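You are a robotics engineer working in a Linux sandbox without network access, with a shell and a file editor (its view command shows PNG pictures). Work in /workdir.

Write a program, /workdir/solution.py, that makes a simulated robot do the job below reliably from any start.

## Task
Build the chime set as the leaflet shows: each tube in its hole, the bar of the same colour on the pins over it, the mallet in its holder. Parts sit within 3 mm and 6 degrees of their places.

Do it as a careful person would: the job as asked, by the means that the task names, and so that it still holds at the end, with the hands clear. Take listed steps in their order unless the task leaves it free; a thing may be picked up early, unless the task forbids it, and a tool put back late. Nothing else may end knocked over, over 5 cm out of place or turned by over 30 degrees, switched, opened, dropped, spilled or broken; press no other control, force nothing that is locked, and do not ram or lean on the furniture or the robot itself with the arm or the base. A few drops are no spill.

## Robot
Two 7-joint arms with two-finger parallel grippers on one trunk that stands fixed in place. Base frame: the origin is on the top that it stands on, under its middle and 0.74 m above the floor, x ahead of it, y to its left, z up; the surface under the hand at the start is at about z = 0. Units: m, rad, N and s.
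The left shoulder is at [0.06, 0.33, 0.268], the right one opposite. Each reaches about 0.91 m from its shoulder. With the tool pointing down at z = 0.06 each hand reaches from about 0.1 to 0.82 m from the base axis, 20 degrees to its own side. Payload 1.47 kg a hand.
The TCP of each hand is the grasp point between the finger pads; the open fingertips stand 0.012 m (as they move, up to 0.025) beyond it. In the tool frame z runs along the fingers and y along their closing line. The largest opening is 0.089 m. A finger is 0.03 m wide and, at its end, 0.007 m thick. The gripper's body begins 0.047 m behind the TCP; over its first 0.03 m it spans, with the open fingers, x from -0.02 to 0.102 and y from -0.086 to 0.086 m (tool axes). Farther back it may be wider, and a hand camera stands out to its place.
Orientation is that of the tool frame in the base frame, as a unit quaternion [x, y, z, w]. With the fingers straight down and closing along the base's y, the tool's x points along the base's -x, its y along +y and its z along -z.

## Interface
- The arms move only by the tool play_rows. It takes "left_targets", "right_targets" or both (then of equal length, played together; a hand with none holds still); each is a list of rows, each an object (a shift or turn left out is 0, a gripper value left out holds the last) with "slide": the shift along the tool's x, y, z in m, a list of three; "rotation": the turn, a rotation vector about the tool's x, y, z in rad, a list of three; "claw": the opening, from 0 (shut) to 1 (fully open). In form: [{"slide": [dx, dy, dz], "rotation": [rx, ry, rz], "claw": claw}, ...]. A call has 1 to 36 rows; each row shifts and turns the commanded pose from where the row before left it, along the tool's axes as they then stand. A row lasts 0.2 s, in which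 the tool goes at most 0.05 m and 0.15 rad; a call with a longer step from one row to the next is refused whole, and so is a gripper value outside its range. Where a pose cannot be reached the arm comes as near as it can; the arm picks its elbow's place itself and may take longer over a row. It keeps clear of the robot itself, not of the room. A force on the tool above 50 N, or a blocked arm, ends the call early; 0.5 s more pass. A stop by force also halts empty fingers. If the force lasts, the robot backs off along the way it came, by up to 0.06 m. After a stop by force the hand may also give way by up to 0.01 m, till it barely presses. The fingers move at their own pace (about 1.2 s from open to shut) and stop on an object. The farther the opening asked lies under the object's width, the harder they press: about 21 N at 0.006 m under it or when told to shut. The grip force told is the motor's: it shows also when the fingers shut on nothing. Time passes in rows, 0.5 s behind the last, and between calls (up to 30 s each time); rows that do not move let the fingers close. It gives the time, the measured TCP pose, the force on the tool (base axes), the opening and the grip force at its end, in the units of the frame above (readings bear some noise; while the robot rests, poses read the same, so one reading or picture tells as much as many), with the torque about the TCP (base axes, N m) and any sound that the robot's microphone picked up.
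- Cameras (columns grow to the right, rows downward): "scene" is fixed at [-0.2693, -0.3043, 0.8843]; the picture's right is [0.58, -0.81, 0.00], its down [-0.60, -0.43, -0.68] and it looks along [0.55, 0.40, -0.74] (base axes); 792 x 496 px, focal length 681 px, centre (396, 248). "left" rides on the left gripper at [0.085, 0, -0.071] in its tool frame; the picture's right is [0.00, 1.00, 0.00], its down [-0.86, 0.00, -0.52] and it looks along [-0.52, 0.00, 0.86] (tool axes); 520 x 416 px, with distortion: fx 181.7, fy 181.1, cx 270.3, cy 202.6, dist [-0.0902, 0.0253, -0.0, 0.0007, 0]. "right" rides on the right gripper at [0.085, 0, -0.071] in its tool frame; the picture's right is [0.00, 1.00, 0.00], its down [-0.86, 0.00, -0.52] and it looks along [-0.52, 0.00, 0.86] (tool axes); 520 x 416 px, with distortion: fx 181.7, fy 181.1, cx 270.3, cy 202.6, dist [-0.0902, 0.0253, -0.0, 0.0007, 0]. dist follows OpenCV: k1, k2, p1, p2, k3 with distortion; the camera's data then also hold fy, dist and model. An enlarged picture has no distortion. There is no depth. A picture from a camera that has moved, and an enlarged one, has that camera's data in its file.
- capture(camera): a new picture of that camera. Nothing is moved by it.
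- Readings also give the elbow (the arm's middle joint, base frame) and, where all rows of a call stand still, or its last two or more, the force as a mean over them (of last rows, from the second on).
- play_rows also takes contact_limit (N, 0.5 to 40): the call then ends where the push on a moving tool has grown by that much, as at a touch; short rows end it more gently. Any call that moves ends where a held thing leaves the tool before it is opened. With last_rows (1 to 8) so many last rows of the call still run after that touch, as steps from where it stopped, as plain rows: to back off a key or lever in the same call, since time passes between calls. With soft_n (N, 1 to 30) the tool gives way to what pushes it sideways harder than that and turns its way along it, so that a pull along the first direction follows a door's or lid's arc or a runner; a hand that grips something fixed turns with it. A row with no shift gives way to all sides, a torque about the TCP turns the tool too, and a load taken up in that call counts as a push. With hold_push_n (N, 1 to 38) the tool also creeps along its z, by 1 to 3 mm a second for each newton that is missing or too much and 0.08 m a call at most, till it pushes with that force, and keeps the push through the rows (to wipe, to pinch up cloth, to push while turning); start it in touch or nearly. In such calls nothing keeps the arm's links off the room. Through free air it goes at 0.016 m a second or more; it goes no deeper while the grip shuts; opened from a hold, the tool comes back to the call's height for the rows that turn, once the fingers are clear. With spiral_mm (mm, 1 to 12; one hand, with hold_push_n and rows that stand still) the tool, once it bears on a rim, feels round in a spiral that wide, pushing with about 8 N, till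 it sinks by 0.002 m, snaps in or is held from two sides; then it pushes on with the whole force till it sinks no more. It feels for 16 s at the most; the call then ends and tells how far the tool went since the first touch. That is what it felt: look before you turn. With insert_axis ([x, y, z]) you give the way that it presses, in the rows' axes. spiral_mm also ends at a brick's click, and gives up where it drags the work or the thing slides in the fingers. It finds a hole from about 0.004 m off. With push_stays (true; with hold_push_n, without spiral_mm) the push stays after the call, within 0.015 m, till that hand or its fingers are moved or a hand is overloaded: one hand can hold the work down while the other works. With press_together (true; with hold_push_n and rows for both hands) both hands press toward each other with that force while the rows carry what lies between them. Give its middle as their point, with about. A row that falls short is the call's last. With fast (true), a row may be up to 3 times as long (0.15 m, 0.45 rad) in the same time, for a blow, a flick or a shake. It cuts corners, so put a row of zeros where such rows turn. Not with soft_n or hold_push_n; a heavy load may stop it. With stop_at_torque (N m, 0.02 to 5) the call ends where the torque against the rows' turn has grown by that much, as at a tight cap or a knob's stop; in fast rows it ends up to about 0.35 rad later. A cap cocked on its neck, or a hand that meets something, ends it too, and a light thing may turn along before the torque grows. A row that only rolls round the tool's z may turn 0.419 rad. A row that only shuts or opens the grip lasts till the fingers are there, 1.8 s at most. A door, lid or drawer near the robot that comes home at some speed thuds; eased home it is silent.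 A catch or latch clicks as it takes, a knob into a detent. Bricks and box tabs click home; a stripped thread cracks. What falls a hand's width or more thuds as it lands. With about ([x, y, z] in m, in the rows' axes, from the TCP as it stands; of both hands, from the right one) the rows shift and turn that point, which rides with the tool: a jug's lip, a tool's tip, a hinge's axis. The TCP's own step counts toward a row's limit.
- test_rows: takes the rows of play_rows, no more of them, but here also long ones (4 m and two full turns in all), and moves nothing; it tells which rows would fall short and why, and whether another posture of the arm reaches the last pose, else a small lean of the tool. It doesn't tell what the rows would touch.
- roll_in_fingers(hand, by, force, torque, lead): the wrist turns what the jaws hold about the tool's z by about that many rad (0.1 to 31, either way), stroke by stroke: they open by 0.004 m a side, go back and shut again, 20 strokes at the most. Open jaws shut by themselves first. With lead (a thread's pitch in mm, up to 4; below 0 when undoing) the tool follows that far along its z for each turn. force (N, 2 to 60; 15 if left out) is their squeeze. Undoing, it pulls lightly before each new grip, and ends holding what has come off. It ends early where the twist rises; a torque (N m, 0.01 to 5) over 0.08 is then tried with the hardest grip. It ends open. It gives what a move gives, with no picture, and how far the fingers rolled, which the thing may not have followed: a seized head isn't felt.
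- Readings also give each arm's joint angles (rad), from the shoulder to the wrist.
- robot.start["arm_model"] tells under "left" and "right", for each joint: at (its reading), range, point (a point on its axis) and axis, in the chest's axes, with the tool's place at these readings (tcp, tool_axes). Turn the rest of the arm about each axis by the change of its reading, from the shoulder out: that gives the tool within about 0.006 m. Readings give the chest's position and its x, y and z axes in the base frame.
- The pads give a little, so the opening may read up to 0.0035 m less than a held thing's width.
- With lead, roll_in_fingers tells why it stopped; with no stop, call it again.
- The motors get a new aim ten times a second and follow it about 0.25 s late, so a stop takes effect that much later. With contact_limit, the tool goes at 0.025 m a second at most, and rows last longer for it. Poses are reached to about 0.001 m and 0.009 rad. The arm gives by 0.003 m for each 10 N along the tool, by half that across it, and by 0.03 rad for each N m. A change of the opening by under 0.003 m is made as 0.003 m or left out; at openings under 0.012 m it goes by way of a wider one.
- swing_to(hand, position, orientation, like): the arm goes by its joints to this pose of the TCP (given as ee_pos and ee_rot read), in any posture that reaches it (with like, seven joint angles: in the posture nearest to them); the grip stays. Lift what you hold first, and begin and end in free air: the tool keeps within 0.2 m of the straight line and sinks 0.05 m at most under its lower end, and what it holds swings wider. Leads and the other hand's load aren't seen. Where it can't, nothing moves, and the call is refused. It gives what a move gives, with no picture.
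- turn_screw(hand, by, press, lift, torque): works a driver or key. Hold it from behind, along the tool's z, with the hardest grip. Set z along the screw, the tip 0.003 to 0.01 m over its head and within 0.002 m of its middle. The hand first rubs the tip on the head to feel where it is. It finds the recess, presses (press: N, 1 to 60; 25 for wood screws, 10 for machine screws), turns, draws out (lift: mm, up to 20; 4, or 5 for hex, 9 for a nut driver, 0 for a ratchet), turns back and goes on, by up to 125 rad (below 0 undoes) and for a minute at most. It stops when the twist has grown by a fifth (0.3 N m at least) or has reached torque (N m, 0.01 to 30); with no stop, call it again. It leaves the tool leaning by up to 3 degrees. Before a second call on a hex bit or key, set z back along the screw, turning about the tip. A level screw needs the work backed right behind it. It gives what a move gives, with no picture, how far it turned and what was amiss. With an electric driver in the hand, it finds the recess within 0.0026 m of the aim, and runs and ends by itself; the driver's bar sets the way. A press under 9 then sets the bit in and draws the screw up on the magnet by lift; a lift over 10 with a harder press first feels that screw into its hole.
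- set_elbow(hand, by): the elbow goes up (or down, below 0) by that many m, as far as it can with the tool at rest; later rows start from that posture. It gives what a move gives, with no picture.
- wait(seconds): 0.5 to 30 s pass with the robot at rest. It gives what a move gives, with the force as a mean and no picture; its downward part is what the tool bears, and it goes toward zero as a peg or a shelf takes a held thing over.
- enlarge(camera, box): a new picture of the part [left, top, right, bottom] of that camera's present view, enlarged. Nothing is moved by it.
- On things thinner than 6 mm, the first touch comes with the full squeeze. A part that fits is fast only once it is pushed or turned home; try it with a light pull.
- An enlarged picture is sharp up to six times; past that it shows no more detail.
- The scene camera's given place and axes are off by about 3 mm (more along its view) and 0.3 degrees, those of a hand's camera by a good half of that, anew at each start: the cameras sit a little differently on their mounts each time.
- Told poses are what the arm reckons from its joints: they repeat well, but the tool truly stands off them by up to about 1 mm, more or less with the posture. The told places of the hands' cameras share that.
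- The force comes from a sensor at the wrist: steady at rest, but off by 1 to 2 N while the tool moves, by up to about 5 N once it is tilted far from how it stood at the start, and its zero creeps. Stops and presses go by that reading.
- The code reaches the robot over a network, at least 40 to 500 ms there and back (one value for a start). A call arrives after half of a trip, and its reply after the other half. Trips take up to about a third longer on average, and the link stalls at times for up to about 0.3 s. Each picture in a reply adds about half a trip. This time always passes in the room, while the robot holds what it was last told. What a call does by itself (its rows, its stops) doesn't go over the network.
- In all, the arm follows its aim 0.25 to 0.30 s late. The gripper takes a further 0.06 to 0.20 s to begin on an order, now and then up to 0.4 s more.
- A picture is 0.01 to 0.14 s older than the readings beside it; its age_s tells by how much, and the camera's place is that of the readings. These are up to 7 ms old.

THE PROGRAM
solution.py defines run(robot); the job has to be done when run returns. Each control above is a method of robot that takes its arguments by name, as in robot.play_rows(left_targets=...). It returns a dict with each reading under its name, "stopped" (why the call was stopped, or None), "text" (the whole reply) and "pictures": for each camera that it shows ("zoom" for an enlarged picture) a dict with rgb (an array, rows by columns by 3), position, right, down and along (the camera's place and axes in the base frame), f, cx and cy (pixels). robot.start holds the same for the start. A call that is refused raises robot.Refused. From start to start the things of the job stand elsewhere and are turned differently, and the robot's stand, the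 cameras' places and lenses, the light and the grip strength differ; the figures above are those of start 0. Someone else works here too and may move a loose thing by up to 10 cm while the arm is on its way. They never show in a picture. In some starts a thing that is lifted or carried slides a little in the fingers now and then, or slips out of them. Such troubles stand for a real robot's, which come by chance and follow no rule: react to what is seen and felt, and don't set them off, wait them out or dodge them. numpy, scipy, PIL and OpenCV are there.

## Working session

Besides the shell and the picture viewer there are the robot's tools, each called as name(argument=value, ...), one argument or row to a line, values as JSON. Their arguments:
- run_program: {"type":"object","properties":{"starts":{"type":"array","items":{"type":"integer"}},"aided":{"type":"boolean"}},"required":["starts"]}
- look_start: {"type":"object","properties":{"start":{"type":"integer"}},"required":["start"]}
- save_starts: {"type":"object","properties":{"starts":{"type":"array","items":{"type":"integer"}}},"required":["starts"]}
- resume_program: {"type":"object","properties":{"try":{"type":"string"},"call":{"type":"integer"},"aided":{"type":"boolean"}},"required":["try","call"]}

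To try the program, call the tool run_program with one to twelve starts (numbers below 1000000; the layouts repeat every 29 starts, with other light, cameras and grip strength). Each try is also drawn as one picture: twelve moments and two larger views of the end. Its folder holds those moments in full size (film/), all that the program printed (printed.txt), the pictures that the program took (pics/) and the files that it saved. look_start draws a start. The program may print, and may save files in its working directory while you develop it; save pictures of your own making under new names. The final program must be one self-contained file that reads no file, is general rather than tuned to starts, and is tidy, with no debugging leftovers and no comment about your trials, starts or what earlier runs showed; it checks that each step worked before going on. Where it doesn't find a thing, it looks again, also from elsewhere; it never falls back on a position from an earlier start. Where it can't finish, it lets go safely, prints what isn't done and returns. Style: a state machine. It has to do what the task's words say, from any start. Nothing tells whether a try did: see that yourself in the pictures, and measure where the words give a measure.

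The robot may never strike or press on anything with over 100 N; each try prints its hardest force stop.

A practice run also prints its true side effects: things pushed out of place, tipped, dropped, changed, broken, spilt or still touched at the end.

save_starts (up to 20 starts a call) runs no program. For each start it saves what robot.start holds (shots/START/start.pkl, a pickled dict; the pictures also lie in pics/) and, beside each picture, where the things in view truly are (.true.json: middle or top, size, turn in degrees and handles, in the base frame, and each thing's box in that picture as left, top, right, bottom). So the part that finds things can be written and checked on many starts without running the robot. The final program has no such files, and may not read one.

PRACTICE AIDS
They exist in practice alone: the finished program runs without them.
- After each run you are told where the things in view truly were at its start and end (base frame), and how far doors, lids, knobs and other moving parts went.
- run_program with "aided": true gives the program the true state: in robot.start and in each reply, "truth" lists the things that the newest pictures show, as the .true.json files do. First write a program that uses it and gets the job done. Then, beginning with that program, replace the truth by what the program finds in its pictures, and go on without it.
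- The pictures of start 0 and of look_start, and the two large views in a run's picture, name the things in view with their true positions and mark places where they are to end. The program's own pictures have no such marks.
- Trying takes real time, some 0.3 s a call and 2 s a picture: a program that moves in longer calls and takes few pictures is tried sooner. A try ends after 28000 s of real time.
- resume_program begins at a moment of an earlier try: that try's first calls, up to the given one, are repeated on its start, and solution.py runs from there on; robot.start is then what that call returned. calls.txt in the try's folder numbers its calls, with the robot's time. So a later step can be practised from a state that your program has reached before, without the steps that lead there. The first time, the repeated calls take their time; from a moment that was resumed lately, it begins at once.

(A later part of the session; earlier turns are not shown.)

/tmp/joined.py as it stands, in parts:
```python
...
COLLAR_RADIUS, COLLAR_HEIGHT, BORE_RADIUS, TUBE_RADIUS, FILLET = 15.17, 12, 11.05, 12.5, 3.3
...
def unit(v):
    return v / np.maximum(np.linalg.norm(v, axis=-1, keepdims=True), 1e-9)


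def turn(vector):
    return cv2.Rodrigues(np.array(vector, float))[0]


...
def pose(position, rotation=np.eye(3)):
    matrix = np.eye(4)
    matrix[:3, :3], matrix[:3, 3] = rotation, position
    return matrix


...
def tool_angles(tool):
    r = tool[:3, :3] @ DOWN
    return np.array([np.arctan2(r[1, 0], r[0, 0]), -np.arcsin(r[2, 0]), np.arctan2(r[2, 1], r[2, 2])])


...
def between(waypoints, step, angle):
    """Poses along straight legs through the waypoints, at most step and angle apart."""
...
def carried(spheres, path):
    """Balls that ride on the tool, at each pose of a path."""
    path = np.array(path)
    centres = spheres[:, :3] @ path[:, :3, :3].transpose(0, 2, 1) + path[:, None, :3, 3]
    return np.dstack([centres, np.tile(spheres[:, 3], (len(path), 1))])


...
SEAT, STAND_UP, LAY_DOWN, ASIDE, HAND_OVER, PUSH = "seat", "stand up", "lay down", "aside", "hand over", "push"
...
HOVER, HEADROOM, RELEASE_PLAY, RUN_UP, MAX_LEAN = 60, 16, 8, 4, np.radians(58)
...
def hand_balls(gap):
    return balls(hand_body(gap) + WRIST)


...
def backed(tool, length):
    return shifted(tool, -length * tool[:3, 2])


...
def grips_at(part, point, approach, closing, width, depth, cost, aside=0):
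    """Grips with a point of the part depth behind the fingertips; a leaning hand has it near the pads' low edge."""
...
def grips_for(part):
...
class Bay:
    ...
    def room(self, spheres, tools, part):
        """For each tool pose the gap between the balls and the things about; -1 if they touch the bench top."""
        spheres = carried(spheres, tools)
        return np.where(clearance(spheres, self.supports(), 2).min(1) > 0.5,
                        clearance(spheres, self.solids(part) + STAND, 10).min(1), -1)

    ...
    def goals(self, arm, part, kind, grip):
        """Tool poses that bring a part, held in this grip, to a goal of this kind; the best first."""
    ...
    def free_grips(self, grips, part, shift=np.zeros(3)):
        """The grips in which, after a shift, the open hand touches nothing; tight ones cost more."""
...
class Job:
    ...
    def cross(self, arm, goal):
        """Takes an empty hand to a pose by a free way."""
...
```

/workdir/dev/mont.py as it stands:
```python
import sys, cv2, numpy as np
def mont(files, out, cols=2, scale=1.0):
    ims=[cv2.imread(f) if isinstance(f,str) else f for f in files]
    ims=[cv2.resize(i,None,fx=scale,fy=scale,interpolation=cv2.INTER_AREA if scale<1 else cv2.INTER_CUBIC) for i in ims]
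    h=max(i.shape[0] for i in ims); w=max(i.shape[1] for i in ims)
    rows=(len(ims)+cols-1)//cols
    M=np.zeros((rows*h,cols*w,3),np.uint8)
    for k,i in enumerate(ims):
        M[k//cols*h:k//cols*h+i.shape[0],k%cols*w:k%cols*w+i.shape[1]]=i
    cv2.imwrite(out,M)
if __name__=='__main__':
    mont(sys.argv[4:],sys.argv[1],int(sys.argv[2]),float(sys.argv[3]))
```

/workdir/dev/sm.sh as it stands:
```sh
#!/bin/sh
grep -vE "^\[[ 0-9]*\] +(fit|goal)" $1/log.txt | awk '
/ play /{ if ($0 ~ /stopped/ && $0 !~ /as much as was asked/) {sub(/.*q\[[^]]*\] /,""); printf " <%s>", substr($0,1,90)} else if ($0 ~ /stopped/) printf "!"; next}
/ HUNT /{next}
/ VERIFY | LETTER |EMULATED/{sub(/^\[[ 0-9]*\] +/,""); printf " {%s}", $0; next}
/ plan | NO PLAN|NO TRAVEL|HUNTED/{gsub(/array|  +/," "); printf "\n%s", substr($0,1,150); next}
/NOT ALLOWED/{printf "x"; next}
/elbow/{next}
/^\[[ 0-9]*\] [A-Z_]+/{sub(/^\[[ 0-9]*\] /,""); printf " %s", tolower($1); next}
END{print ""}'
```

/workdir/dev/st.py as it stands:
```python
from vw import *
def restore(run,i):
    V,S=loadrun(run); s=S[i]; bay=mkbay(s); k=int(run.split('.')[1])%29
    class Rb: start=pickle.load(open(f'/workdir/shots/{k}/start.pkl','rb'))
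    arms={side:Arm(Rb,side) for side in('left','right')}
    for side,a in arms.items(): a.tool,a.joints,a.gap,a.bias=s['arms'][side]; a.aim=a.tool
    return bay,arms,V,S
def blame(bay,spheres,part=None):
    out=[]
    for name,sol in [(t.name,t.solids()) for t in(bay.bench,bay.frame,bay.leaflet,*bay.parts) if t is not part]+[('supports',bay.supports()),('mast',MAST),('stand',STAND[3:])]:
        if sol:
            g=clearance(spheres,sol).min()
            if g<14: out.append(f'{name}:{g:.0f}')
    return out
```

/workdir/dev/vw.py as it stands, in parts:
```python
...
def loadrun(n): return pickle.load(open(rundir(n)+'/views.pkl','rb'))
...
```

View /workdir/runs/029_start109/film.png

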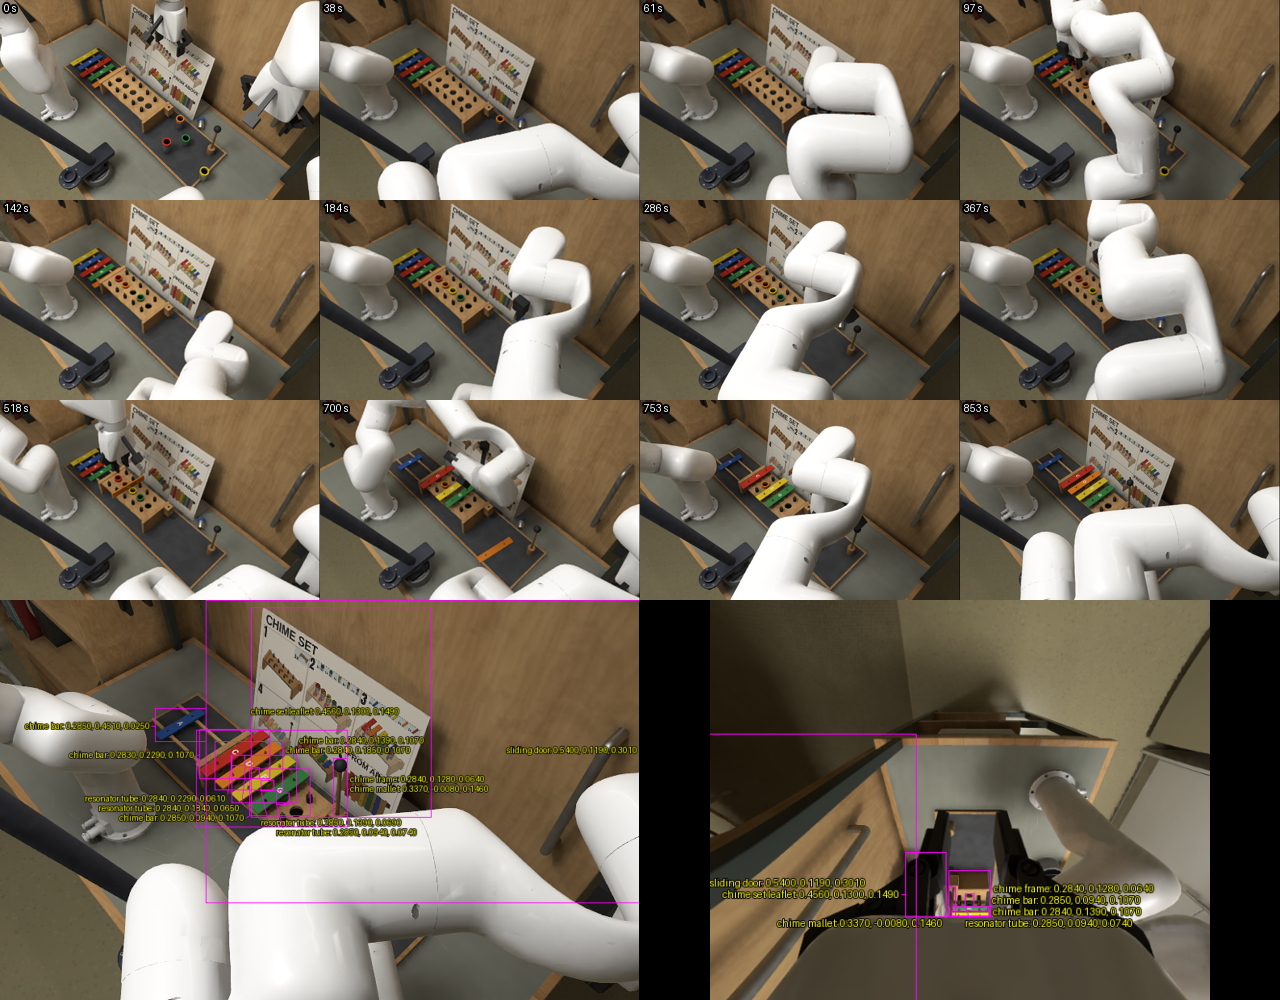

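```bash
cd /workdir/dev; cat lib.py | head -30; cat > q1.py <<'E'
from st import *
V,S=loadrun('029.109')
idx=[i for i,s in enumerate(S) if s['state']=='choose'] if 'state' in S[0] else None
print(S[0].keys()); print(idx)
E
python q1.py; cat debug.py
```

```text
import sys, json, glob, os, time
sys.path.insert(0,'/workdir/dev')
_src=''.join(open(f).read() for f in sorted(glob.glob('/workdir/src/[a-y]_*.py')))
open('/tmp/joined.py','w').write(_src)
exec(compile(_src,'/tmp/joined.py','exec'))
from mont import mont
np.set_printoptions(precision=2,suppress=True,linewidth=170)
def load(path):
    d=json.load(open(path.replace('.png','.json')))
    d['rgb']=cv2.imread(path)[:,:,::-1].copy()
    return d
CAM=np.array([85,0,-71.])
CAMAX=np.array([[0,1,0],[-0.8553,0,-0.5182],[-0.5182,0,0.8553]]).T
def tool_of(v):
    R=v.axes@CAMAX.T
    return pose(v.eye-R@CAM,R)
def draw(v,items,scale=1.5,others=()):
    im=cv2.resize(np.clip(v.rgb,0,255).astype(np.uint8)[:,:,::-1],None,fx=scale,fy=scale,interpolation=cv2.INTER_CUBIC)
    for th,at in items:
        P,N,K=v.edges(th,at,list(others))
        for p,k in zip(v.project(P),K):
            cv2.circle(im,tuple(np.round(((p+.5)*scale-.5)*16).astype(int).tolist()),20,[(255,255,0),(0,255,0),(255,0,0),(255,0,255)][k],-1,cv2.LINE_AA,4)
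    return im
def show(at): return f'{at[:3,3]} z{at[:3,2]*57.3} x{at[:3,0]*57.3}'
def wire(v,im,solids,scale=1.5,col=(0,255,0)):
    for s in solids:
        if s.round:
            a=np.linspace(0,2*np.pi,25); L=[np.column_stack([s.half[0]*np.cos(a),s.half[0]*np.sin(a),0*a+z]) for z in(-s.half[2],s.half[2])]
        else:
            C=np.array(list(itertools.product((-1,1),repeat=3)))
dict_keys(['poses', 'arms'])
None


# ---- development only
import time as _time, pickle as _pickle
np.set_printoptions(precision=1, suppress=True, linewidth=200)
_LOG = open('log.txt', 'w'); _VIEWS = []; _T0 = _time.time(); _NOW = [0.0]
class _TimeUp(BaseException): pass
def _log(*a):
    print(f'[{_time.time()-_T0:4.0f} {_NOW[0]:4.0f}]', *a, file=_LOG, flush=True)
    if _time.time() - _T0 > 5000 and a[0] != 'bias': raise _TimeUp
def _ang(t): return np.degrees(tool_angles(t)).round().astype(int)
def _pp(t): return 'None' if t is None else f'{t[:3,3]} z{t[:3,2]*57.3}' + (f' yaw{np.degrees(np.arctan2(t[1,0],t[0,0])):.1f}')
_read = Arm.read
def read(self, reply):
    _NOW[0] = reply['time_s']; return _read(self, reply)
Arm.read = read
_play = Arm.play
def play(self, rows, gap=None, **o):
    s = _play(self, rows, gap, **o)
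    _log(f'    play {self.side} n{len(rows)} {o.get("contact_limit","")} -> {self.tool[:3,3]} {np.degrees(tool_angles(self.tool))} gap{self.gap:.1f} F{self.force} q{self.joints}', s or ''); return s
Arm.play = play
_allows = Arm.allows
def allows(self, w):
    r = _allows(self, w)
    if not r:
        try: t = self.robot.test_rows(**{self.side + "_targets": rows_along(between([self.aim] + w, 500, 1.5))})['text'][:300]
        except self.robot.Refused as e: t = str(e)[:200]
        _log('    NOT ALLOWED', self.side, w[-1][:3, 3], _ang(w[-1]), t.replace('\n', ' '))
    return r
Arm.allows = allows
_raise = Arm.raise_elbow
def raise_elbow(self):
    q, t = self.joints, self.tool; _raise(self)
    if q is not self.joints: _log('    elbow', q, '->', self.joints, (self.tool - t)[:3, 3])
Arm.raise_elbow = raise_elbow
_look = Arm.look
def look(self, *a, **k):
    v = _look(self, *a, **k)
    if v is not None:
        v.number = len(_VIEWS); v.fits = []
        _VIEWS.append(dict(png=cv2.imencode('.png', np.clip(v.rgb + .5, 0, 255).astype(np.uint8))[1], fits=v.fits, tool=self.tool, gap=self.gap,
                           **{k: getattr(v, k) for k in ('eye', 'axes', 'focal', 'centre', 'distortion', 'size')}))
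    return v
Arm.look = look
def _note(view, thing, m, start, spread, others):
    if hasattr(view, 'fits') and m.pose is not None: view.fits.append((thing.name, m.pose, m.quality, start, tuple(spread), [tuple(s) for s in others]))
    _log(f'    fit v{getattr(view,"number","-")} {thing.name} q{m.quality:.2f} n{m.seen} {_pp(m.pose)}', '' if m.pose is None or start is None else f'd{(m.pose-start)[:3,3]}')
_recognise, _fit, _depth = recognise, fit, [0]
def recognise(views, thing, trials, spread, others, *a, **k):
    view = views[0]; _depth[0] += 1; m = _recognise(views, thing, trials, spread, others, *a, **k); _depth[0] -= 1
    if m.quality > 0.45 or len(trials) == 1 and spread != RESTING: _note(view, thing, m, trials[0][0] if len(trials) == 1 else None, spread, others)
    return m
def fit(views, thing, start, spread, reach, others, *a):
    view = views[0]; m = _fit(views, thing, start, spread, reach, others, *a)
    if not _depth[0]: _note(view, thing, m, start, spread, others)
    return m
_travel = Job.travel
def travel(self, arm, goal):
    r = _travel(self, arm, goal)
    if not r: _log('  NO TRAVEL', arm.side, arm.tool[:3, 3], _ang(arm.tool), arm.joints, '->', goal[:3, 3], _ang(goal))
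    return r
Job.travel = travel
_plan = Bay.plan
def plan(self, arms, part, allows):
    t = _time.time(); p = _plan(self, arms, part, allows)
    if p: _log(f'  plan {part.name} {p.arm.side} {p.kind} at{p.grip.tool[:3,3]} {_ang(p.grip.tool)} w{p.grip.width:.0f}/{p.grip.opening:.0f} c{p.grip.cost:.1f} m{p.grip.margin} {_time.time()-t:.1f}s')
    else: _log(f'  NO PLAN {part.name} {_pp(part.pose)} {_time.time()-t:.1f}s')
    return p
Bay.plan = plan
_pd = Bay.plan_rescue
def plan_rescue(self, arms, part, allows):
    t = _time.time(); p = _pd(self, arms, part, allows)
    _log(f'  plan {part.name} {p.arm.side} RESCUE {p.kind} {self.stroke} at{p.grip.tool[:3,3]} {_ang(p.grip.tool)} c{p.grip.cost:.1f} {_time.time()-t:.1f}s' if p else f'  NO PLAN to rescue {part.name}'); return p
Bay.plan_rescue = plan_rescue
def _run(self):
    state = getattr(self, "first", self.find_frame); states = []
    try:
        while state:
            _log(state.__name__.upper(), self.part.name if self.part else '')
            if state.__name__ == 'lower': _log('  goal', self.goal.kind, self.goal.tool[:3, 3], np.degrees(tool_angles(self.goal.tool)), 'rise', self.goal.rise, 'held', _pp(self.grip.held))
            if state.__name__ == 'choose':
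                _log('  state', len(states)); states.append(dict(poses={t.name: t.pose for t in (self.bay.bench, self.bay.frame, self.bay.leaflet, *self.bay.parts)}, arms={s: (a.tool, a.joints, a.gap, a.bias) for s, a in self.arms.items()}))
            state = state()
    except _TimeUp:
        print('practice time cap')
    finally:
        _log('bias', [(a.bias[:3], a.bias[3:] * 57.3) for a in self.arms.values()], 'frame', _pp(self.bay.frame.pose))
        _pickle.dump((_VIEWS, states), open('views.pkl', 'wb'))
Job.run = _run
_lettering = lettering
def lettering(view, bar):
    r = _lettering(view, bar)
    if r < .6: _log(f'  LETTER {bar.name} {r:.2f}')
    return r
_hunt = Job.hunt
def hunt(self, part, near):
    _log('  HUNT', part.name, near); r = _hunt(self, part, near)
    T = [t for t in self.robot.capture(camera='scene').get('truth') or [] if part.name.split()[-1] in t['name'] and part.pose is not None]
    T = sorted(T, key=lambda t: np.linalg.norm(1000 * np.array(t['centre']) - apply(part.pose, part.foot / 2)))[:1]
    _log('  HUNTED', part.name, None if part.pose is None else _pp(inverse(self.bay.bench.pose) @ part.pose), [(1000 * np.array(t['centre']) - apply(part.pose, part.foot / 2), t['tilt']) for t in T], [p.name for p in r]); return r
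Job.hunt = hunt
_verify = Bay.verify
def verify(self, views, part, guess):
    m = _verify(self, views, part, guess); _log(f'  VERIFY v{views[0].number} n{len(views)} {part.name} q{m.quality:.2f}', '' if m.pose is None else f'{strayed(part, guess, m.pose):.0f}'); return m
Bay.verify = verify
```

```bash
cd /workdir/dev; grep -n "state [0-9]\|NO PLAN\|NOT ALLOWED\|NO TRAVEL" ../runs/029_start109/log.txt | cut -c1-330 | head -40; cat > q1.py <<'E'
from st import *
bay,arms,V,S=restore('29.109',4)
part=bay.tubes[4]; print(part.pose, bay.leaflet.pose, bay.bench.pose)
G=bay.free_grips(grips_for(part),part); print(len(G))
for g in sorted(G,key=lambda g:g.cost)[:40]:
    hover, lift = backed(g.tool, HOVER), bay.lift(part, g.tool)
    r=bay.room(hand_balls(g.opening), between([hover, g.tool, *lift], 6, 1), part).min()
    print(g.tool[:3,3].round(),np.degrees(tool_angles(g.tool)).round(),round(g.width),round(g.opening),round(g.cost,1),'room',round(r,1),'held',g.held[2,2].round(2),[len(bay.goals(a,part,k,g)) for a in [arms['right']] for k in (STAND_UP,ASIDE)])
E
python q1.py
```

```text
49:[  79   53]   state 0
77:[ 110   82]   state 1
105:[ 143  109]   state 2
134:[ 173  134]   state 3
162:[ 206  163]   state 4
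163:[ 210  163]     NOT ALLOWED right [ 199.3 -125.7   53.6] [180  60   0] right hand would fall short: row 3, 4, 5, 6 (row 3: joint 2, 4 at its end (1 is at the shoulder); short by 0.004 m and 0.0 rad; another posture of the arm reaches the last pose)
164:[ 212  163]     NOT ALLOWED right [ 234.3 -125.7   53.6] [180  60   0] right hand would fall short: row 3, 4, 5, 6 (row 3: joint 2, 4 at its end (1 is at the shoulder); short by 0.004 m and 0.0 rad; another posture of the arm reaches the last pose)
165:[ 213  163]     NOT ALLOWED right [ 207.8 -216.8   54.9] [-60 -53   0] right hand would fall short: row 3, 4, 5, 6, 7 (row 3: joint 2, 4 at its end (1 is at the shoulder); short by 0.046 m and 0.0 rad; another posture of the arm reaches the last pose)
166:[ 214  163]     NOT ALLOWED right [ 207.7 -181.8   54.9] [-60 -53   0] right hand would fall short: row 3, 4, 5, 6, 7 (row 3: joint 2, 4 at its end (1 is at the shoulder); short by 0.046 m and 0.0 rad; another posture of the arm reaches the last pose)
168:[ 226  173]   NO PLAN blue tube [ 426.3 -102.5   16.2] z[46.8 32.8  4.8] yaw-50.2 19.7s
169:[ 227  173]   NO PLAN to rescue blue tube
186:[ 316  214]   state 5
187:[ 321  214]     NOT ALLOWED right [ 199.3 -125.7   53.6] [180  60   0] right hand would fall short: row 4, 5, 6 (row 4: joint 2, 4 at its end (1 is at the shoulder); short by 0.061 m and 0.0 rad; another posture of the arm reaches the last pose)
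188:[ 322  214]     NOT ALLOWED right [ 234.3 -125.7   53.6] [180  60   0] right hand would fall short: row 4, 5, 6 (row 4: joint 2, 4 at its end (1 is at the shoulder); short by 0.061 m and 0.0 rad; another posture of the arm reaches the last pose)
189:[ 324  214]     NOT ALLOWED right [ 207.8 -216.8   54.9] [-60 -53   0] right hand would fall short: row 5, 6, 7, 8, 9 (row 5: joint 2, 4 at its end (1 is at the shoulder); short by 0.042 m and 0.0 rad; another posture of the arm reaches the last pose)
190:[ 325  214]     NOT ALLOWED right [ 207.7 -181.8   54.9] [-60 -53   0] right hand would fall short: row 5, 6, 7, 8, 9 (row 5: joint 2, 4 at its end (1 is at the shoulder); short by 0.042 m and 0.0 rad; another posture of the arm reaches the last pose)
192:[ 334  233]   NO PLAN blue tube [ 426.6 -102.2   16.1] z[46.7 32.8  5. ] yaw-50.0 18.2s
193:[ 336  233]   NO PLAN to rescue blue tube
210:[ 468  273]   state 6
211:[ 474  273]     NOT ALLOWED right [ 199.3 -125.7   53.6] [180  60   0] right hand would fall short: row 4, 5, 6 (row 4: joint 2, 4 at its end (1 is at the shoulder); short by 0.06 m and 0.0 rad; another posture of the arm reaches the last pose)
212:[ 476  273]     NOT ALLOWED right [ 234.3 -125.7   53.6] [180  60   0] right hand would fall short: row 4, 5, 6 (row 4: joint 2, 4 at its end (1 is at the shoulder); short by 0.06 m and 0.0 rad; another posture of the arm reaches the last pose)
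213:[ 478  273]     NOT ALLOWED right [ 207.8 -216.8   54.9] [-60 -53   0] right hand would fall short: row 5, 6, 7, 8, 9 (row 5: joint 2, 4 at its end (1 is at the shoulder); short by 0.042 m and 0.0 rad; another posture of the arm reaches the last pose)
214:[ 479  273]     NOT ALLOWED right [ 207.7 -181.8   54.9] [-60 -53   0] right hand would fall short: row 5, 6, 7, 8, 9 (row 5: joint 2, 4 at its end (1 is at the shoulder); short by 0.042 m and 0.0 rad; another posture of the arm reaches the last pose)
216:[ 488  292]   NO PLAN blue tube [ 426.6 -101.9   16.1] z[46.7 32.9  4.9] yaw-50.0 20.5s
217:[ 490  292]   NO PLAN to rescue blue tube
234:[ 601  333]   state 7
235:[ 606  333]     NOT ALLOWED right [ 199.3 -125.7   53.6] [180  60   0] right hand would fall short: row 4, 5, 6 (row 4: joint 2, 4 at its end (1 is at the shoulder); short by 0.06 m and 0.0 rad; another posture of the arm reaches the last pose)
236:[ 607  333]     NOT ALLOWED right [ 234.3 -125.7   53.6] [180  60   0] right hand would fall short: row 4, 5, 6 (row 4: joint 2, 4 at its end (1 is at the shoulder); short by 0.06 m and 0.0 rad; another posture of the arm reaches the last pose)
237:[ 609  333]     NOT ALLOWED right [ 207.8 -216.8   54.9] [-60 -53   0] right hand would fall short: row 5, 6, 7, 8, 9 (row 5: joint 2, 4 at its end (1 is at the shoulder); short by 0.042 m and 0.0 rad; another posture of the arm reaches the last pose)
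238:[ 610  333]     NOT ALLOWED right [ 207.7 -181.8   54.9] [-60 -53   0] right hand would fall short: row 5, 6, 7, 8, 9 (row 5: joint 2, 4 at its end (1 is at the shoulder); short by 0.042 m and 0.0 rad; another posture of the arm reaches the last pose)
240:[ 620  353]   NO PLAN blue tube [ 426.3 -102.4   16.2] z[46.8 32.7  4.8] yaw-46.8 18.7s
241:[ 621  353]   NO PLAN to rescue blue tube
258:[ 697  392]   state 8
259:[ 701  392]     NOT ALLOWED right [207.  184.3 126.6] [-180    0    0] right hand would fall short: row 3 (row 3: the arm is stretched; short by 0.006 m and 0.017 rad; another posture of the arm reaches the last pose)
260:[ 703  392]     NOT ALLOWED right [207.  184.3 126.6] [-180    0    0] right hand would fall short: row 3 (row 3: the arm is stretched; short by 0.006 m and 0.017 rad; another posture of the arm reaches the last pose)
262:[ 712  413]     NOT ALLOWED left [207.  186.7 125.6] [-180    0    7] left hand would fall short: row 5, 6, 7 (row 5: joint 2, 4 at its end (1 is at the shoulder); short by 0.047 m and 0.0 rad; another posture of the arm reaches the last pose)
263:[ 733  413]     NOT ALLOWED left [207.  186.7 125.6] [-180    0    7] left hand would fall short: row 5, 6, 7 (row 5: joint 2, 4 at its end (1 is at the shoulder); short by 0.047 m and 0.0 rad; another posture of the arm reaches the last pose)
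369:[ 931  558]   state 9
370:[ 935  558]   NO PLAN orange bar [285.7 167.2  99.2] z[ 4.7 57.1  0.1] yaw175.3 3.8s
401:[ 972  601]   state 10
[[   0.45   -0.36    0.82  426.3 ]
 [  -0.54    0.61    0.57 -102.48]
 [  -0.7    -0.7     0.08   16.24]
 [   0.      0.      0.      1.  ]] [[  1.    -0.02  -0.   399.58]
 [  0.02   1.    -0.   128.28]
 [  0.     0.     1.    -0.09]
 [  0.     0.     0.     1.  ]] [[  1.    -0.     0.   285.39]
 [  0.     1.     0.   139.33]
 [  0.     0.     1.     0.  ]
 [  0.     0.     0.     1.  ]]
22
[ 403. -125.   32.] [37.  2. 15.] 25 37 3.8 room -10.1 held -0.13 [0, 6]
[ 400. -127.   34.] [-147.   12.  -15.] 25 37 4.6 room -1.6 held 0.13 [0, 6]
[ 411. -119.   34.] [37.  2. 15.] 25 37 4.6 room -4.1 held -0.13 [0, 6]
[ 403. -125.   32.] [37.  2. 15.] 25 32 4.6 room -10.1 held -0.13 [0, 6]
[ 400. -127.   34.] [ 33. -12.  15.] 25 37 5.2 room -12.2 held 0.13 [0, 5]
[ 400. -127.   34.] [-147.   12.  -15.] 25 32 5.4 room -1.6 held 0.13 [0, 6]
[ 411. -119.   34.] [37.  2. 15.] 25 32 5.4 room -4.1 held -0.13 [0, 6]
[ 403. -125.   34.] [37.  2. 15.] 25 37 5.4 room -10.4 held -0.13 [0, 6]
[ 409. -121.   35.] [35. -5. 15.] 25 37 5.6 room -12.2 held -0.0 [0, 6]
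[ 407. -123.   36.] [ 33. -12.  15.] 25 37 5.7 room -10.6 held 0.13 [0, 6]
[ 416. -117.   35.] [35. -5. 15.] 30 37 5.9 room -7.9 held -0.0 [0, 6]
[ 400. -127.   34.] [ 33. -12.  15.] 25 32 6.0 room -12.2 held 0.13 [0, 5]
[ 414. -117.   34.] [ 33. -12.  15.] 30 37 6.2 room -11.4 held 0.13 [0, 6]
[ 403. -125.   34.] [37.  2. 15.] 25 32 6.2 room -10.4 held -0.13 [0, 6]
[ 405. -125.   36.] [ 31. -19.  16.] 25 37 6.2 room -15.9 held 0.26 [0, 5]
[ 405. -125.   36.] [-149.   19.  -16.] 25 37 6.2 room -14.9 held 0.26 [0, 6]
[ 409. -121.   35.] [35. -5. 15.] 25 32 6.4 room -12.2 held -0.0 [0, 6]
[ 407. -123.   36.] [-147.   12.  -15.] 25 37 6.5 room 1.0 held 0.13 [0, 6]
[ 407. -123.   36.] [ 33. -12.  15.] 25 32 6.5 room -10.6 held 0.13 [0, 6]
[ 405. -125.   36.] [ 31. -19.  16.] 25 32 7.0 room -15.9 held 0.26 [0, 5]
[ 405. -125.   36.] [-149.   19.  -16.] 25 32 7.0 room -14.9 held 0.26 [0, 6]
[ 407. -123.   36.] [-147.   12.  -15.] 25 32 7.3 room 1.0 held 0.13 [0, 6]
```

```bash
cd /workdir/dev; ./sm.sh ../runs/018_start22 | cut -c1-200 | head -20; for k in 100 101 102 105 106; do ./sm.sh ../runs/029_start$k | grep "orange bar" | cut -c1-170; done; cat > q2.py <<'E'
from st import *
bay,arms,V,S=restore('29.109',4)
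part=bay.tubes[4]
def fine(part, along, radius):
    axis = part.pose[:3, 2]
    level = unit(np.cross(axis, Z))
    grips=[]
    for spin in np.radians([b+r for b in (0,180) for r in np.arange(-24,25,4)]):
        closing = turn(spin * axis) @ level
        for slant, hold in itertools.product(np.radians(np.arange(-180, 180, 7.5)), [(6,0,0),(3,0,0),(3,0,10),(3,0,-10)]):
            approach = turn(slant * closing) @ -axis
            if -approach[2] > np.cos(MAX_LEAN): grips += grips_at(part, along * Z, approach, closing, 2 * radius, *hold)[1:]
    return grips
t=time.time()
G=fine(part,-6,COLLAR_RADIUS)+fine(part,9-part.length,TUBE_RADIUS); print(len(G),time.time()-t)
G=bay.free_grips(G,part); print(len(G),time.time()-t)
out=[]
for g in G:
    hover, lift = backed(g.tool, HOVER), bay.lift(part, g.tool)
    P=between([hover, g.tool, *lift], 6, 1)
    r=bay.room(hand_balls(g.opening), P, part).min()
    out.append((r,g,P))
for r,g,P in sorted(out,key=lambda o:-o[0])[:30]:
    print(g.tool[:3,3].round(),np.degrees(tool_angles(g.tool)).round(),round(g.width),round(g.opening),round(g.cost,1),'room',round(r,1),'held',g.held[2,2].round(2),blame(bay,carried(hand_balls(g.opening),P),part))
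E
python q2.py
```

```text
 find_frame survey choose
[ 65 60] plan orange tube right seat at[334.1 -71.3 89. ] [-135 0 0] w30/42 c0.0 m12 1.0s approach grasp carry align lower release choose
[ 90 96] plan red tube right seat at[ 228. -109.6 97.9] [-135 0 0] w30/42 c0.0 m12 0.8s approach grasp carry align lower release choose
[ 115 126] plan green tube right seat at[ 298.2 -135.5 70.9] [-150 0 0] w30/42 c0.0 m12 0.7s approach grasp carry align lower release choose
[ 138 155] plan yellow tube right seat at[ 249.5 -264.9 80.9] [180 0 0] w30/42 c0.0 m12 0.8s approach grasp carry align lower release choosexxxx
[ 174 196] plan blue tube right lay down at[ 392.6 -134.5 32.8] [-145 5 -15] w25/37 c5.5 m12 13.4s approach grasp carry align lower! release choosexx
[ 204 238] plan blue tube left stand up at[ 211.4 -147.4 44.5] [ 89 -25 0] w30/42 c0.9 m12 6.4s approach grasp carry align lower release choose
[ 232 271] plan blue tube left seat at[ 215.5 -163.3 65. ] [105 0 0] w30/42 c0.0 m12 1.0s approach grasp carry align lower release choose
[ 259 301] NO PLAN orange bar [284.8 317.5 27. ] z[ 0. 0.1 57.3] yaw0.1 1.6s
[ 262 301] plan green bar left seat at[284.9 361.6 44.6] [-180 0 0] w26/38 c1.7 m12 2.3s approach grasp carry align lower! release choose
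[ 289 332] plan orange bar left seat at[284.8 321.9 42.5] [-180 0 14] w26/38 c4.4 m12 1.6s approach grasp carry align lower release choose
[ 312 360] plan red bar left seat at[284.6 405.6 44.7] [-180 0 0] w26/38 c1.6 m12 1.4s approach grasp carry {EMULATED SLIP red bar 9 10 [283.6 227.1 154.9]} recover {VERIFY v55 n4 red bar q0.86 1}
[ 368 416] HUNTED red bar [ -2.1 129.4 94.9] z[ 0.1 -0.5 57.3] yaw179.7 [( ([0.8, 0.9, 0.6]), 180)] [] choose
[ 370 416] plan red bar left seat at[262.2 268.3 111.7] [180 0 6] w26/33 c4.4 m12 1.9s approach grasp carry align {LETTER red bar 1.38} lower release choose
[ 402 454] plan blue bar left seat at[284.5 449.6 44.6] [-180 0 0] w26/38 c1.7 m12 1.2s approach grasp carry {EMULATED SLIP blue bar 8 16 [283.9 281.6 154.8]} recover {VERIFY v68 n4 blue bar q0.40 11}
[ 580 611] HUNTED blue bar [ 2.6 153.2 22.2] z[ -0. -26.1 51. ] yaw-180.0 [( ([1.2, 1. , 0. ]), 28)] [] choose
[ 581 611] plan yellow bar left seat at[284.4 493.7 44.7] [-180 0 0] w26/38 c0.0 m12 0.9s approach grasp carry {EMULATED SLIP yellow bar 8 15 [284.1 331.1 154.8]} recover {VERIFY v93 n4 yellow bar q0.
[ 642 679] HUNTED yellow bar [ 0.7 195. 27.3] z[-0. -0.2 57.3] yaw-0.1 [( ([1.2, 1.4, 0.2]), 0)] [] choose
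[ 644 679] plan yellow bar left seat at[284.8 333.8 43.9] [-180 0 7] w26/38 c3.1 m12 1.3s approach grasp carry align lower release choose
[ 676 711] NO PLAN blue bar [286.8 289.8 22.2] z[ 0. -26.1 51. ] yaw-179.8 1.5s {VERIFY v105 n4 blue bar q0.95 1}
[ 646 460] plan orange bar right seat at[206. 318.4 44.5] [180 0 0] w26/38 c5.5 m12 2.8s approach grasp carry align lower release choose
[ 360 221] plan orange bar left seat at[362.9 322.9 42.6] [ 0 0 -14] w26/38 c8.2 m12 127.3s approach grasp carry align lower release choose
[ 405 263] plan orange bar left seat at[365.1 323.3 42.7] [ 0 0 -14] w26/38 c8.2 m12 119.0s approach grasp carry align lower release choose
[ 243 188] plan orange bar left seat at[364.7 369.2 44.8] [0 0 0] w26/38 c5.9 m12 10.9s approach grasp carry align lower release choose
[ 539 330] plan orange bar left seat at[362.8 322.7 42.6] [ 0 0 -14] w26/38 c8.2 m12 98.9s approach grasp carry align lower release choose
3168 0.46517014503479004
51 2.037065029144287
[ 408. -125.   36.] [-148.   12.  -20.] 25 32 3.0 room 8.7 held 0.13 ['bench:9', 'leaflet:9', 'mallet:9', 'supports:4']
[ 402. -130.   34.] [-148.   12.  -24.] 25 32 3.4 room 8.4 held 0.13 ['bench:9', 'mallet:8', 'supports:1']
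[ 395. -134.   33.] [-145.    5.  -20.] 25 32 3.0 room 7.8 held -0.0 ['bench:8', 'leaflet:8', 'mallet:13', 'supports:1']
[ 407. -124.   36.] [-147.   12.  -16.] 25 32 3.9 room 2.8 held 0.13 ['leaflet:3', 'mallet:7', 'supports:4']
[ 394. -133.   34.] [-145.    5.  -16.] 25 32 3.9 room 2.4 held -0.0 ['leaflet:2', 'mallet:11', 'supports:1']
[ 410. -118.   35.] [36.  3.  8.] 25 32 3.3 room 1.8 held -0.13 ['leaflet:2', 'mallet:7', 'supports:2']
[ 409. -126.   35.] [-148.   12.  -24.] 25 32 3.9 room 1.8 held 0.13 ['bench:2', 'leaflet:12', 'supports:3']
[ 415. -119.   34.] [-148.   12.  -20.] 30 37 4.3 room 1.8 held 0.13 ['bench:2', 'leaflet:3', 'supports:2']
[ 405. -121.   37.] [ 34. -12.   8.] 25 32 1.9 room 1.4 held 0.13 ['leaflet:9', 'mallet:1', 'supports:1']
[ 396. -135.   33.] [-145.    5.  -24.] 25 32 3.3 room 1.4 held -0.0 ['bench:1', 'leaflet:13', 'supports:1']
[ 413. -116.   35.] [ 34. -12.   8.] 30 37 3.7 room 1.4 held 0.13 ['leaflet:1', 'mallet:6', 'supports:2']
[ 411. -119.   35.] [37.  3. 12.] 25 32 2.2 room 1.4 held -0.13 ['bench:6', 'leaflet:8', 'mallet:1', 'supports:3']
[ 401. -129.   34.] [-148.   12.  -20.] 25 32 3.0 room 1.2 held 0.13 ['leaflet:13', 'mallet:1', 'supports:2']
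[ 412. -114.   35.] [ 34. -12.   4.] 30 37 3.5 room 1.1 held 0.13 ['leaflet:1', 'supports:1']
[ 411. -116.   34.] [ 33. -20.   8.] 30 37 4.1 room 1.1 held 0.26 ['leaflet:1', 'mallet:3', 'supports:2']
[ 414. -115.   37.] [35. -5.  8.] 30 37 3.3 room 1.0 held -0.0 ['leaflet:2', 'mallet:1', 'supports:3']
[ 402. -123.   35.] [36.  3.  8.] 25 32 1.8 room 0.4 held -0.13 ['leaflet:8', 'mallet:0', 'supports:2']
[ 407. -128.   36.] [-151.   18.  -25.] 25 32 4.4 room 0.1 held 0.26 ['leaflet:13', 'mallet:0', 'supports:2']
[ 417. -115.   38.] [37.  3. 12.] 30 37 3.5 room -0.1 held -0.13 ['bench:-0', 'leaflet:2', 'mallet:8', 'supports:7']
[ 403. -128.   34.] [-145.    5.  -20.] 25 32 4.4 room -0.4 held -0.0 ['bench:-0', 'leaflet:2', 'supports:3']
[ 403. -123.   37.] [ 33. -20.   8.] 25 32 3.6 room -0.7 held 0.26 ['leaflet:10', 'mallet:-1', 'supports:1']
[ 400. -127.   35.] [-147.   12.  -12.] 25 32 4.2 room -0.8 held 0.13 ['leaflet:1', 'mallet:-1', 'supports:1']
[ 396. -127.   37.] [37. 10.  8.] 25 32 2.7 room -0.9 held -0.26 ['bench:-1', 'leaflet:4', 'mallet:8', 'supports:1']
[ 408. -119.   36.] [35. -5.  8.] 25 32 1.7 room -1.4 held -0.0 ['leaflet:9', 'mallet:-1', 'supports:1']
[ 400. -128.   35.] [-147.   12.  -16.] 25 32 2.8 room -1.7 held 0.13 ['leaflet:7', 'mallet:-2', 'supports:2']
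[ 400. -125.   35.] [35. -5.  8.] 25 32 1.7 room -1.7 held -0.0 ['mallet:-2', 'supports:1']
[ 417. -118.   36.] [35. -5. 20.] 30 37 4.4 room -3.9 held -0.0 ['bench:9', 'leaflet:3', 'mallet:-4', 'supports:4']
[ 394. -129.   36.] [36.  3.  8.] 25 32 1.6 room -4.2 held -0.13 ['leaflet:13', 'mallet:-4', 'supports:1']
[ 413. -117.   35.] [ 33. -12.  12.] 30 37 3.9 room -4.3 held 0.13 ['leaflet:2', 'mallet:-4', 'supports:3']
[ 412. -117.   33.] [ 32. -19.  13.] 30 37 4.2 room -5.5 held 0.26 ['bench:13', 'leaflet:1', 'mallet:-5', 'supports:2']
```

```bash
cd /workdir; sed -n 264,345p runs/029_start109/log.txt | cut -c1-230
```

```text
[ 761  413]   plan orange bar left seat at[364.3 324.   42.6] [  0   0 -14] w26/38 c8.2 m12 64.0s
[ 761  413] APPROACH orange bar
[ 765  445]     play left n22  -> [364.5 338.2 100.6] [ -0.1  -0.  -13.8] gap38.1 F[-0.7  0.1  0.2] q[-0.6 -0.3  0.4  2.8  0.5  0.8  2.6] 
[ 766  445]     fit v65 orange bar q0.96 n81 [285.5 319.7  27. ] z[-0.2  0.2 57.3] yaw-0.1 d[-0.3 -0.   0. ]
[ 766  445] GRASP orange bar
[ 767  446]     play left n2  -> [364.1 330.7  71.7] [ -0.2  -0.1 -13.7] gap38.1 F[-0.6  0.3  0.1] q[-0.5 -0.2  0.4  2.8  0.6  0.7  2.6] 
[ 768  449]     play left n6 6 -> [364.2 325.1  45.7] [ -0.1  -0.2 -13.7] gap38.1 F[-0.9  0.1 -0.1] q[-0.5 -0.1  0.5  2.8  0.6  0.6  2.6] 
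[ 769  450]     play left n1 6 -> [363.4 324.7  42.3] [ -0.1  -0.2 -14.4] gap38.1 F[-0.7 -0.1 -0.3] q[-0.5 -0.1  0.4  2.8  0.6  0.6  2.5] 
[ 770  451]     play left n1  -> [363.4 324.7  42.4] [ -0.1  -0.2 -14.4] gap26.4 F[-0.6  0.1  0.1] q[-0.5 -0.1  0.4  2.8  0.6  0.6  2.5] 
[ 772  453]     play left n4  -> [363.6 331.8  80.3] [ -0.1  -0.4 -13.7] gap26.4 F[-0.6  0.2 -1. ] q[-0.5 -0.3  0.4  2.8  0.5  0.7  2.6] 
[ 772  453] CARRY orange bar
[ 775  455]     play left n10  -> [365.3 166.  151.8] [ -0.    0.2 -13.9] gap26.4 F[-0.4  0.1 -0.6] q[-0.3 -0.5  0.7  2.6  0.7  0.9  3. ] 
[ 775  455] ALIGN orange bar
[ 776  455]     fit v66 orange bar q0.91 n60 [288.1 161.2 135.2] z[-0.6  2.5 57.2] yaw1.1 d[ 1.4 -0.4 -1.5]
[ 776  455]     fit v66 frame q0.98 n160 [285.7 139.1  86.6] z[ 0.  -0.  57.3] yaw-0.1 d[ 0.1 -0.3 -0.2]
[ 776  455] LOWER orange bar
[ 776  455]   goal seat [363.1 186.6 124.8] [ -1.2   0.8 -11.4] rise 28.3 held [77.1 -0.7 17.6] z[  0.8 -11.3 -56.2] yaw179.1
[ 777  457]     play left n3  -> [363.4 187.3 147.1] [ -0.9   0.9 -11.5] gap26.4 F[-0.6 -0.1 -0.4] q[-0.4 -0.5  0.7  2.7  0.6  0.9  3. ] 
[ 778  458]     play left n2 6 -> [363.4 186.  142.8] [ -1.    0.9 -11.5] gap26.4 F[-0.5  0.3 -0.5] q[-0.4 -0.5  0.7  2.7  0.6  0.9  3. ] 
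[ 779  459]     play left n2 6 -> [363.2 185.8 138.7] [ -1.    0.6 -11.1] gap26.4 F[-0.5 -0.1 -0.6] q[-0.3 -0.5  0.7  2.7  0.6  0.9  3. ] 
[ 783  462]     play left n12 7 -> [363.6 186.4 124.1] [ -1.1   1.  -11.5] gap26.4 F[-0.3 -1.5  0.4] q[-0.4 -0.4  0.7  2.7  0.6  0.8  3. ] 
[ 784  462]     fit v67 orange bar q0.83 n54 [286.7 183.9 113.1] z[ 5.   1.  57.1] yaw-0.2 d[0.6 0.1 4.7]
[ 787  464]     play left n4  -> [363.3 186.1 152.9] [ -1.5   0.9 -11.5] gap26.4 F[-0.6  0.5 -1. ] q[-0.3 -0.5  0.7  2.6  0.6  1.   3. ] 
[ 787  464] ALIGN orange bar
[ 788  465]     play left n2  -> [363.1 164.3 152.9] [ -1.1   0.8 -11.3] gap26.4 F[-0.6  0.4 -0.9] q[-0.3 -0.5  0.7  2.6  0.6  0.9  3.1] 
[ 789  465]     fit v68 orange bar q0.89 n60 [286.6 162.  140. ] z[ 3.2  1.6 57.2] yaw-0.4 d[ 0.3  0.2 -1.6]
[ 789  465]     fit v68 frame q0.98 n167 [285.7 139.1  86.5] z[ 0.  -0.  57.3] yaw-0.1 d[ 0.1  0.  -0.1]
[ 789  465] LOWER orange bar
[ 789  465]   goal seat [363.2 186.4 124.4] [ -1.1   2.3 -10.6] rise 28.3 held [76.3 -1.  14.5] z[ -2.4  -9.6 -56.4] yaw178.8
[ 791  466]     play left n3  -> [363.3 187.  146.6] [ -1.    2.2 -10.7] gap26.4 F[-0.8  0.  -0.3] q[-0.4 -0.5  0.7  2.6  0.6  0.9  3. ] 
[ 792  467]     play left n2 6 -> [362.9 186.6 141.6] [ -1.    2.2 -10.6] gap26.4 F[-0.5 -0.1 -0.7] q[-0.4 -0.4  0.7  2.6  0.6  0.9  3. ] 
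[ 793  468]     play left n1 6 -> [363.6 186.4 138.5] [ -1.    2.2 -10.6] gap26.4 F[-0.7  0.1 -0.8] q[-0.4 -0.4  0.7  2.6  0.6  0.9  3. ] 
[ 796  471]     play left n12 7 -> [363.6 186.4 124. ] [ -0.9   2.2 -10.7] gap26.4 F[ 1.9 -2.   0.9] q[-0.4 -0.4  0.7  2.7  0.6  0.9  3. ] 
[ 797  471]     fit v69 orange bar q0.86 n54 [287.3 184.3 113.3] z[ 5.9  1.5 57. ] yaw-0.5 d[0.5 0.3 0.4]
[ 799  473]     play left n4  -> [362.9 186.6 152. ] [ -1.    2.2 -10.6] gap26.4 F[-0.5  0.2 -1. ] q[-0.4 -0.5  0.7  2.6  0.6  1.   3. ] 
[ 799  473] ALIGN orange bar
[ 800  474]     play left n2  -> [362.7 165.  151.7] [ -1.    2.2 -10.6] gap26.4 F[-0.4  0.1 -0.6] q[-0.4 -0.5  0.8  2.6  0.6  1.   3.1] 
[ 801  474]     fit v70 orange bar q0.89 n59 [285.8 162.4 140.8] z[ 4.4  0.8 57.1] yaw-0.5 d[-0.6 -0.7 -0.2]
[ 801  474]     fit v70 frame q0.98 n168 [285.2 139.2  86.4] z[ 0.  -0.  57.3] yaw0.1 d[-0.6  0.1 -0.1]
[ 801  474] LOWER orange bar
[ 801  474]   goal seat [363.3 187.5 122.5] [ -0.9   3.8 -11.2] rise 28.3 held [76.4 -1.4 14.4] z[ -2.2  -9.6 -56.4] yaw179.1
[ 802  475]     play left n3  -> [364.1 188.4 144.5] [ -1.1   4.  -11.2] gap26.4 F[-0.8  0.3 -0.6] q[-0.4 -0.4  0.7  2.6  0.6  1.   3. ] 
[ 803  476]     play left n2 6 -> [363.5 187.5 140. ] [ -1.1   4.  -11.1] gap26.4 F[-0.7 -0.2 -0.6] q[-0.4 -0.4  0.7  2.6  0.6  1.   3. ] 
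[ 804  477]     play left n2 6 -> [363.2 188.2 136.6] [ -1.1   4.  -11.1] gap26.4 F[-0.9  0.1 -0.6] q[-0.4 -0.4  0.8  2.6  0.6  1.   3. ] 
[ 807  480]     play left n12 7 -> [364.2 187.5 122.1] [ -0.6   3.6 -11.5] gap26.4 F[-0.6 -0.3 -0.4] q[-0.4 -0.4  0.8  2.6  0.6  0.9  3. ] 
[ 808  480]     fit v71 orange bar q0.83 n53 [287.9 185.  112.8] z[ 7.2  2.6 56.8] yaw-0.5 d[ 0.8  0.9 -0.3]
[ 810  482]     play left n4  -> [364.2 187.6 150.7] [ -0.6   3.5 -11.5] gap26.4 F[-0.4  0.1 -0.5] q[-0.4 -0.5  0.7  2.6  0.6  1.   3. ] 
[ 810  482] ALIGN orange bar
[ 812  483]     play left n2  -> [363.5 165.6 151. ] [ -1.    3.9 -11.1] gap26.4 F[-0.5  0.  -0.7] q[-0.4 -0.4  0.8  2.6  0.6  1.   3.1] 
[ 813  483]     fit v72 orange bar q0.88 n58 [286.8 163.4 141.9] z[ 6.2  1.7 56.9] yaw-0.6 d[-0.4 -0.3 -0.2]
[ 813  483]     fit v72 frame q0.98 n169 [285.3 139.5  86.4] z[ 0.  -0.  57.3] yaw0.2 d[0.1 0.3 0.1]
[ 813  483] LOWER orange bar
[ 813  483]   goal seat [364.  188.  120.9] [ -1.    5.1 -11.6] rise 28.3 held [75.9 -0.7 14.7] z[ -2.2  -9.2 -56.5] yaw179.3
[ 814  484]     play left n3  -> [362.8 188.3 142.5] [ -1.    5.  -11.6] gap26.4 F[-0.5  0.3 -0.7] q[-0.4 -0.4  0.7  2.6  0.6  1.   3. ] 
[ 815  486]     play left n2 6 -> [363.  187.8 137.6] [ -1.1   5.  -11.5] gap26.4 F[-0.5  0.3 -0.4] q[-0.4 -0.4  0.7  2.6  0.6  1.   3. ] 
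[ 816  486]     play left n1 6 -> [362.8 187.8 135.4] [ -1.1   5.  -11.5] gap26.4 F[-0.7  0.  -0.3] q[-0.4 -0.4  0.7  2.6  0.6  1.   3. ] 
[ 819  489]     play left n12 7 -> [363.4 187.5 120.5] [ -0.9   5.3 -12.1] gap26.4 F[ 0.8 -2.7  0.7] q[-0.4 -0.4  0.8  2.6  0.6  0.9  3. ] 
[ 820  489]     fit v73 orange bar q0.83 n53 [287.2 185.3 113.5] z[ 8.7  2.6 56.6] yaw-0.9 d[0.7 0.3 0.1]
[ 822  491]     play left n4  -> [362.9 187.9 148.5] [ -1.1   5.3 -11.9] gap26.4 F[-0.7  0.3 -0.4] q[-0.4 -0.4  0.7  2.6  0.6  1.   3. ] 
[ 822  491] ALIGN orange bar
[ 823  492]     play left n2  -> [364.1 166.  149.1] [ -1.1   5.3 -12. ] gap26.4 F[-0.5 -0.1 -0.4] q[-0.4 -0.4  0.8  2.6  0.6  1.   3.1] 
[ 824  492]     fit v74 orange bar q0.91 n60 [287.1 163.8 141.4] z[ 7.7  2.4 56.7] yaw-0.7 d[-0.8 -0.3 -0.6]
[ 824  492]     fit v74 frame q0.98 n168 [284.9 140.   86.4] z[ 0.  -0.  57.3] yaw0.3 d[-0.4  0.5 -0. ]
[ 824  492] LOWER orange bar
[ 824  492]   goal seat [364.3 188.6 120.2] [ -1.2   6.1 -11.7] rise 28.3 held [75.9 -0.6 15.2] z[ -2.4  -9.4 -56.5] yaw179.1
[ 825  493]     play left n3  -> [366.  188.4 143. ] [ -1.1   6.2 -11.7] gap26.4 F[-0.4  0.3 -0.6] q[-0.4 -0.4  0.7  2.6  0.6  1.   3. ] 
[ 826  494]     play left n2 6 -> [365.7 187.8 137. ] [ -1.2   6.3 -11.7] gap26.4 F[-0.6  0.  -0.9] q[-0.4 -0.4  0.7  2.6  0.6  1.   3. ] 
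[ 827  495]     play left n1 6 -> [364.4 188.  134.3] [ -1.2   6.1 -11.6] gap26.4 F[-0.6  0.2 -0.5] q[-0.4 -0.4  0.7  2.6  0.6  1.   3. ] 
[ 831  498]     play left n12 7 -> [364.7 187.7 119.8] [ -1.2   6.3 -11.7] gap26.4 F[-3.3 -0.1  1.5] q[-0.5 -0.3  0.8  2.6  0.6  0.9  3. ] 
[ 832  498]     fit v75 orange bar q0.86 n54 [288.5 186.1 114. ] z[10.2  2.3 56.3] yaw-1.2 d[0.9 0.4 0.5]
[ 833  500]     play left n4  -> [365.2 187.8 148.1] [ -1.2   6.  -11.6] gap24.3 F[-0.1  0.1 -1.5] q[-0.5 -0.4  0.8  2.6  0.6  1.   3. ] 
[ 833  500] ALIGN orange bar
[ 835  501]     play left n2  -> [364.2 166.3 148.8] [ -1.2   6.1 -11.7] gap5.1 F[-0.5  0.  -0.9] q[-0.5 -0.4  0.8  2.6  0.6  1.   3.1] 
[ 835  501] RECOVER orange bar
[ 836  502]     play left n1  -> [364.2 166.3 148.8] [ -1.2   6.1 -11.7] gap30.1 F[-0.6  0.1 -0.3] q[-0.5 -0.4  0.8  2.6  0.6  1.   3.1] 
[ 836  502]   HUNT orange bar [364.2 166.3 148.8]
[ 839  506]     play left n17  -> [234.9 216.6 298.9] [-90.2  -0.2   0.3] gap30.1 F[-0.7 -0.1  0.1] q[ 0.  -1.   0.3  2.6  0.3  1.6  1.8] 
[ 842  510]     play left n14  -> [275.1 276.  299.2] [-179.9   -0.1    0.2] gap30.1 F[-0.8  0.2  0.1] q[ 0.5 -0.9 -0.1  2.5 -0.1  1.5  0.4] 
[ 845  513]     play left n8  -> [276.3  57.4 299.5] [-179.7   -0.1    0.2] gap30.1 F[-0.6 -0.1 -0.1] q[ 0.6 -0.5  0.2  2.3  0.1  1.3  0.8] 
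[ 848  518]     play left n14  -> [235.  115.8 300.2] [89.9 -0.1 -0.1] gap30.1 F[-0.7 -0.1  0. ] q[ 1.  -0.7 -0.1  2.4 -0.1  1.4 -0.6] 
[ 850  518]     fit v76 orange bar q0.39 n348 [287.4 182.4 104.5] z[ 1.8 -2.2 57.2] yaw0.1 d[ 2.8 -2.6 -4.1]
[ 856  518]     fit v76 orange bar q0.74 n372 [285.7 161.9 111.2] z[ -4.2 -51.1  25.6] yaw175.4 
```

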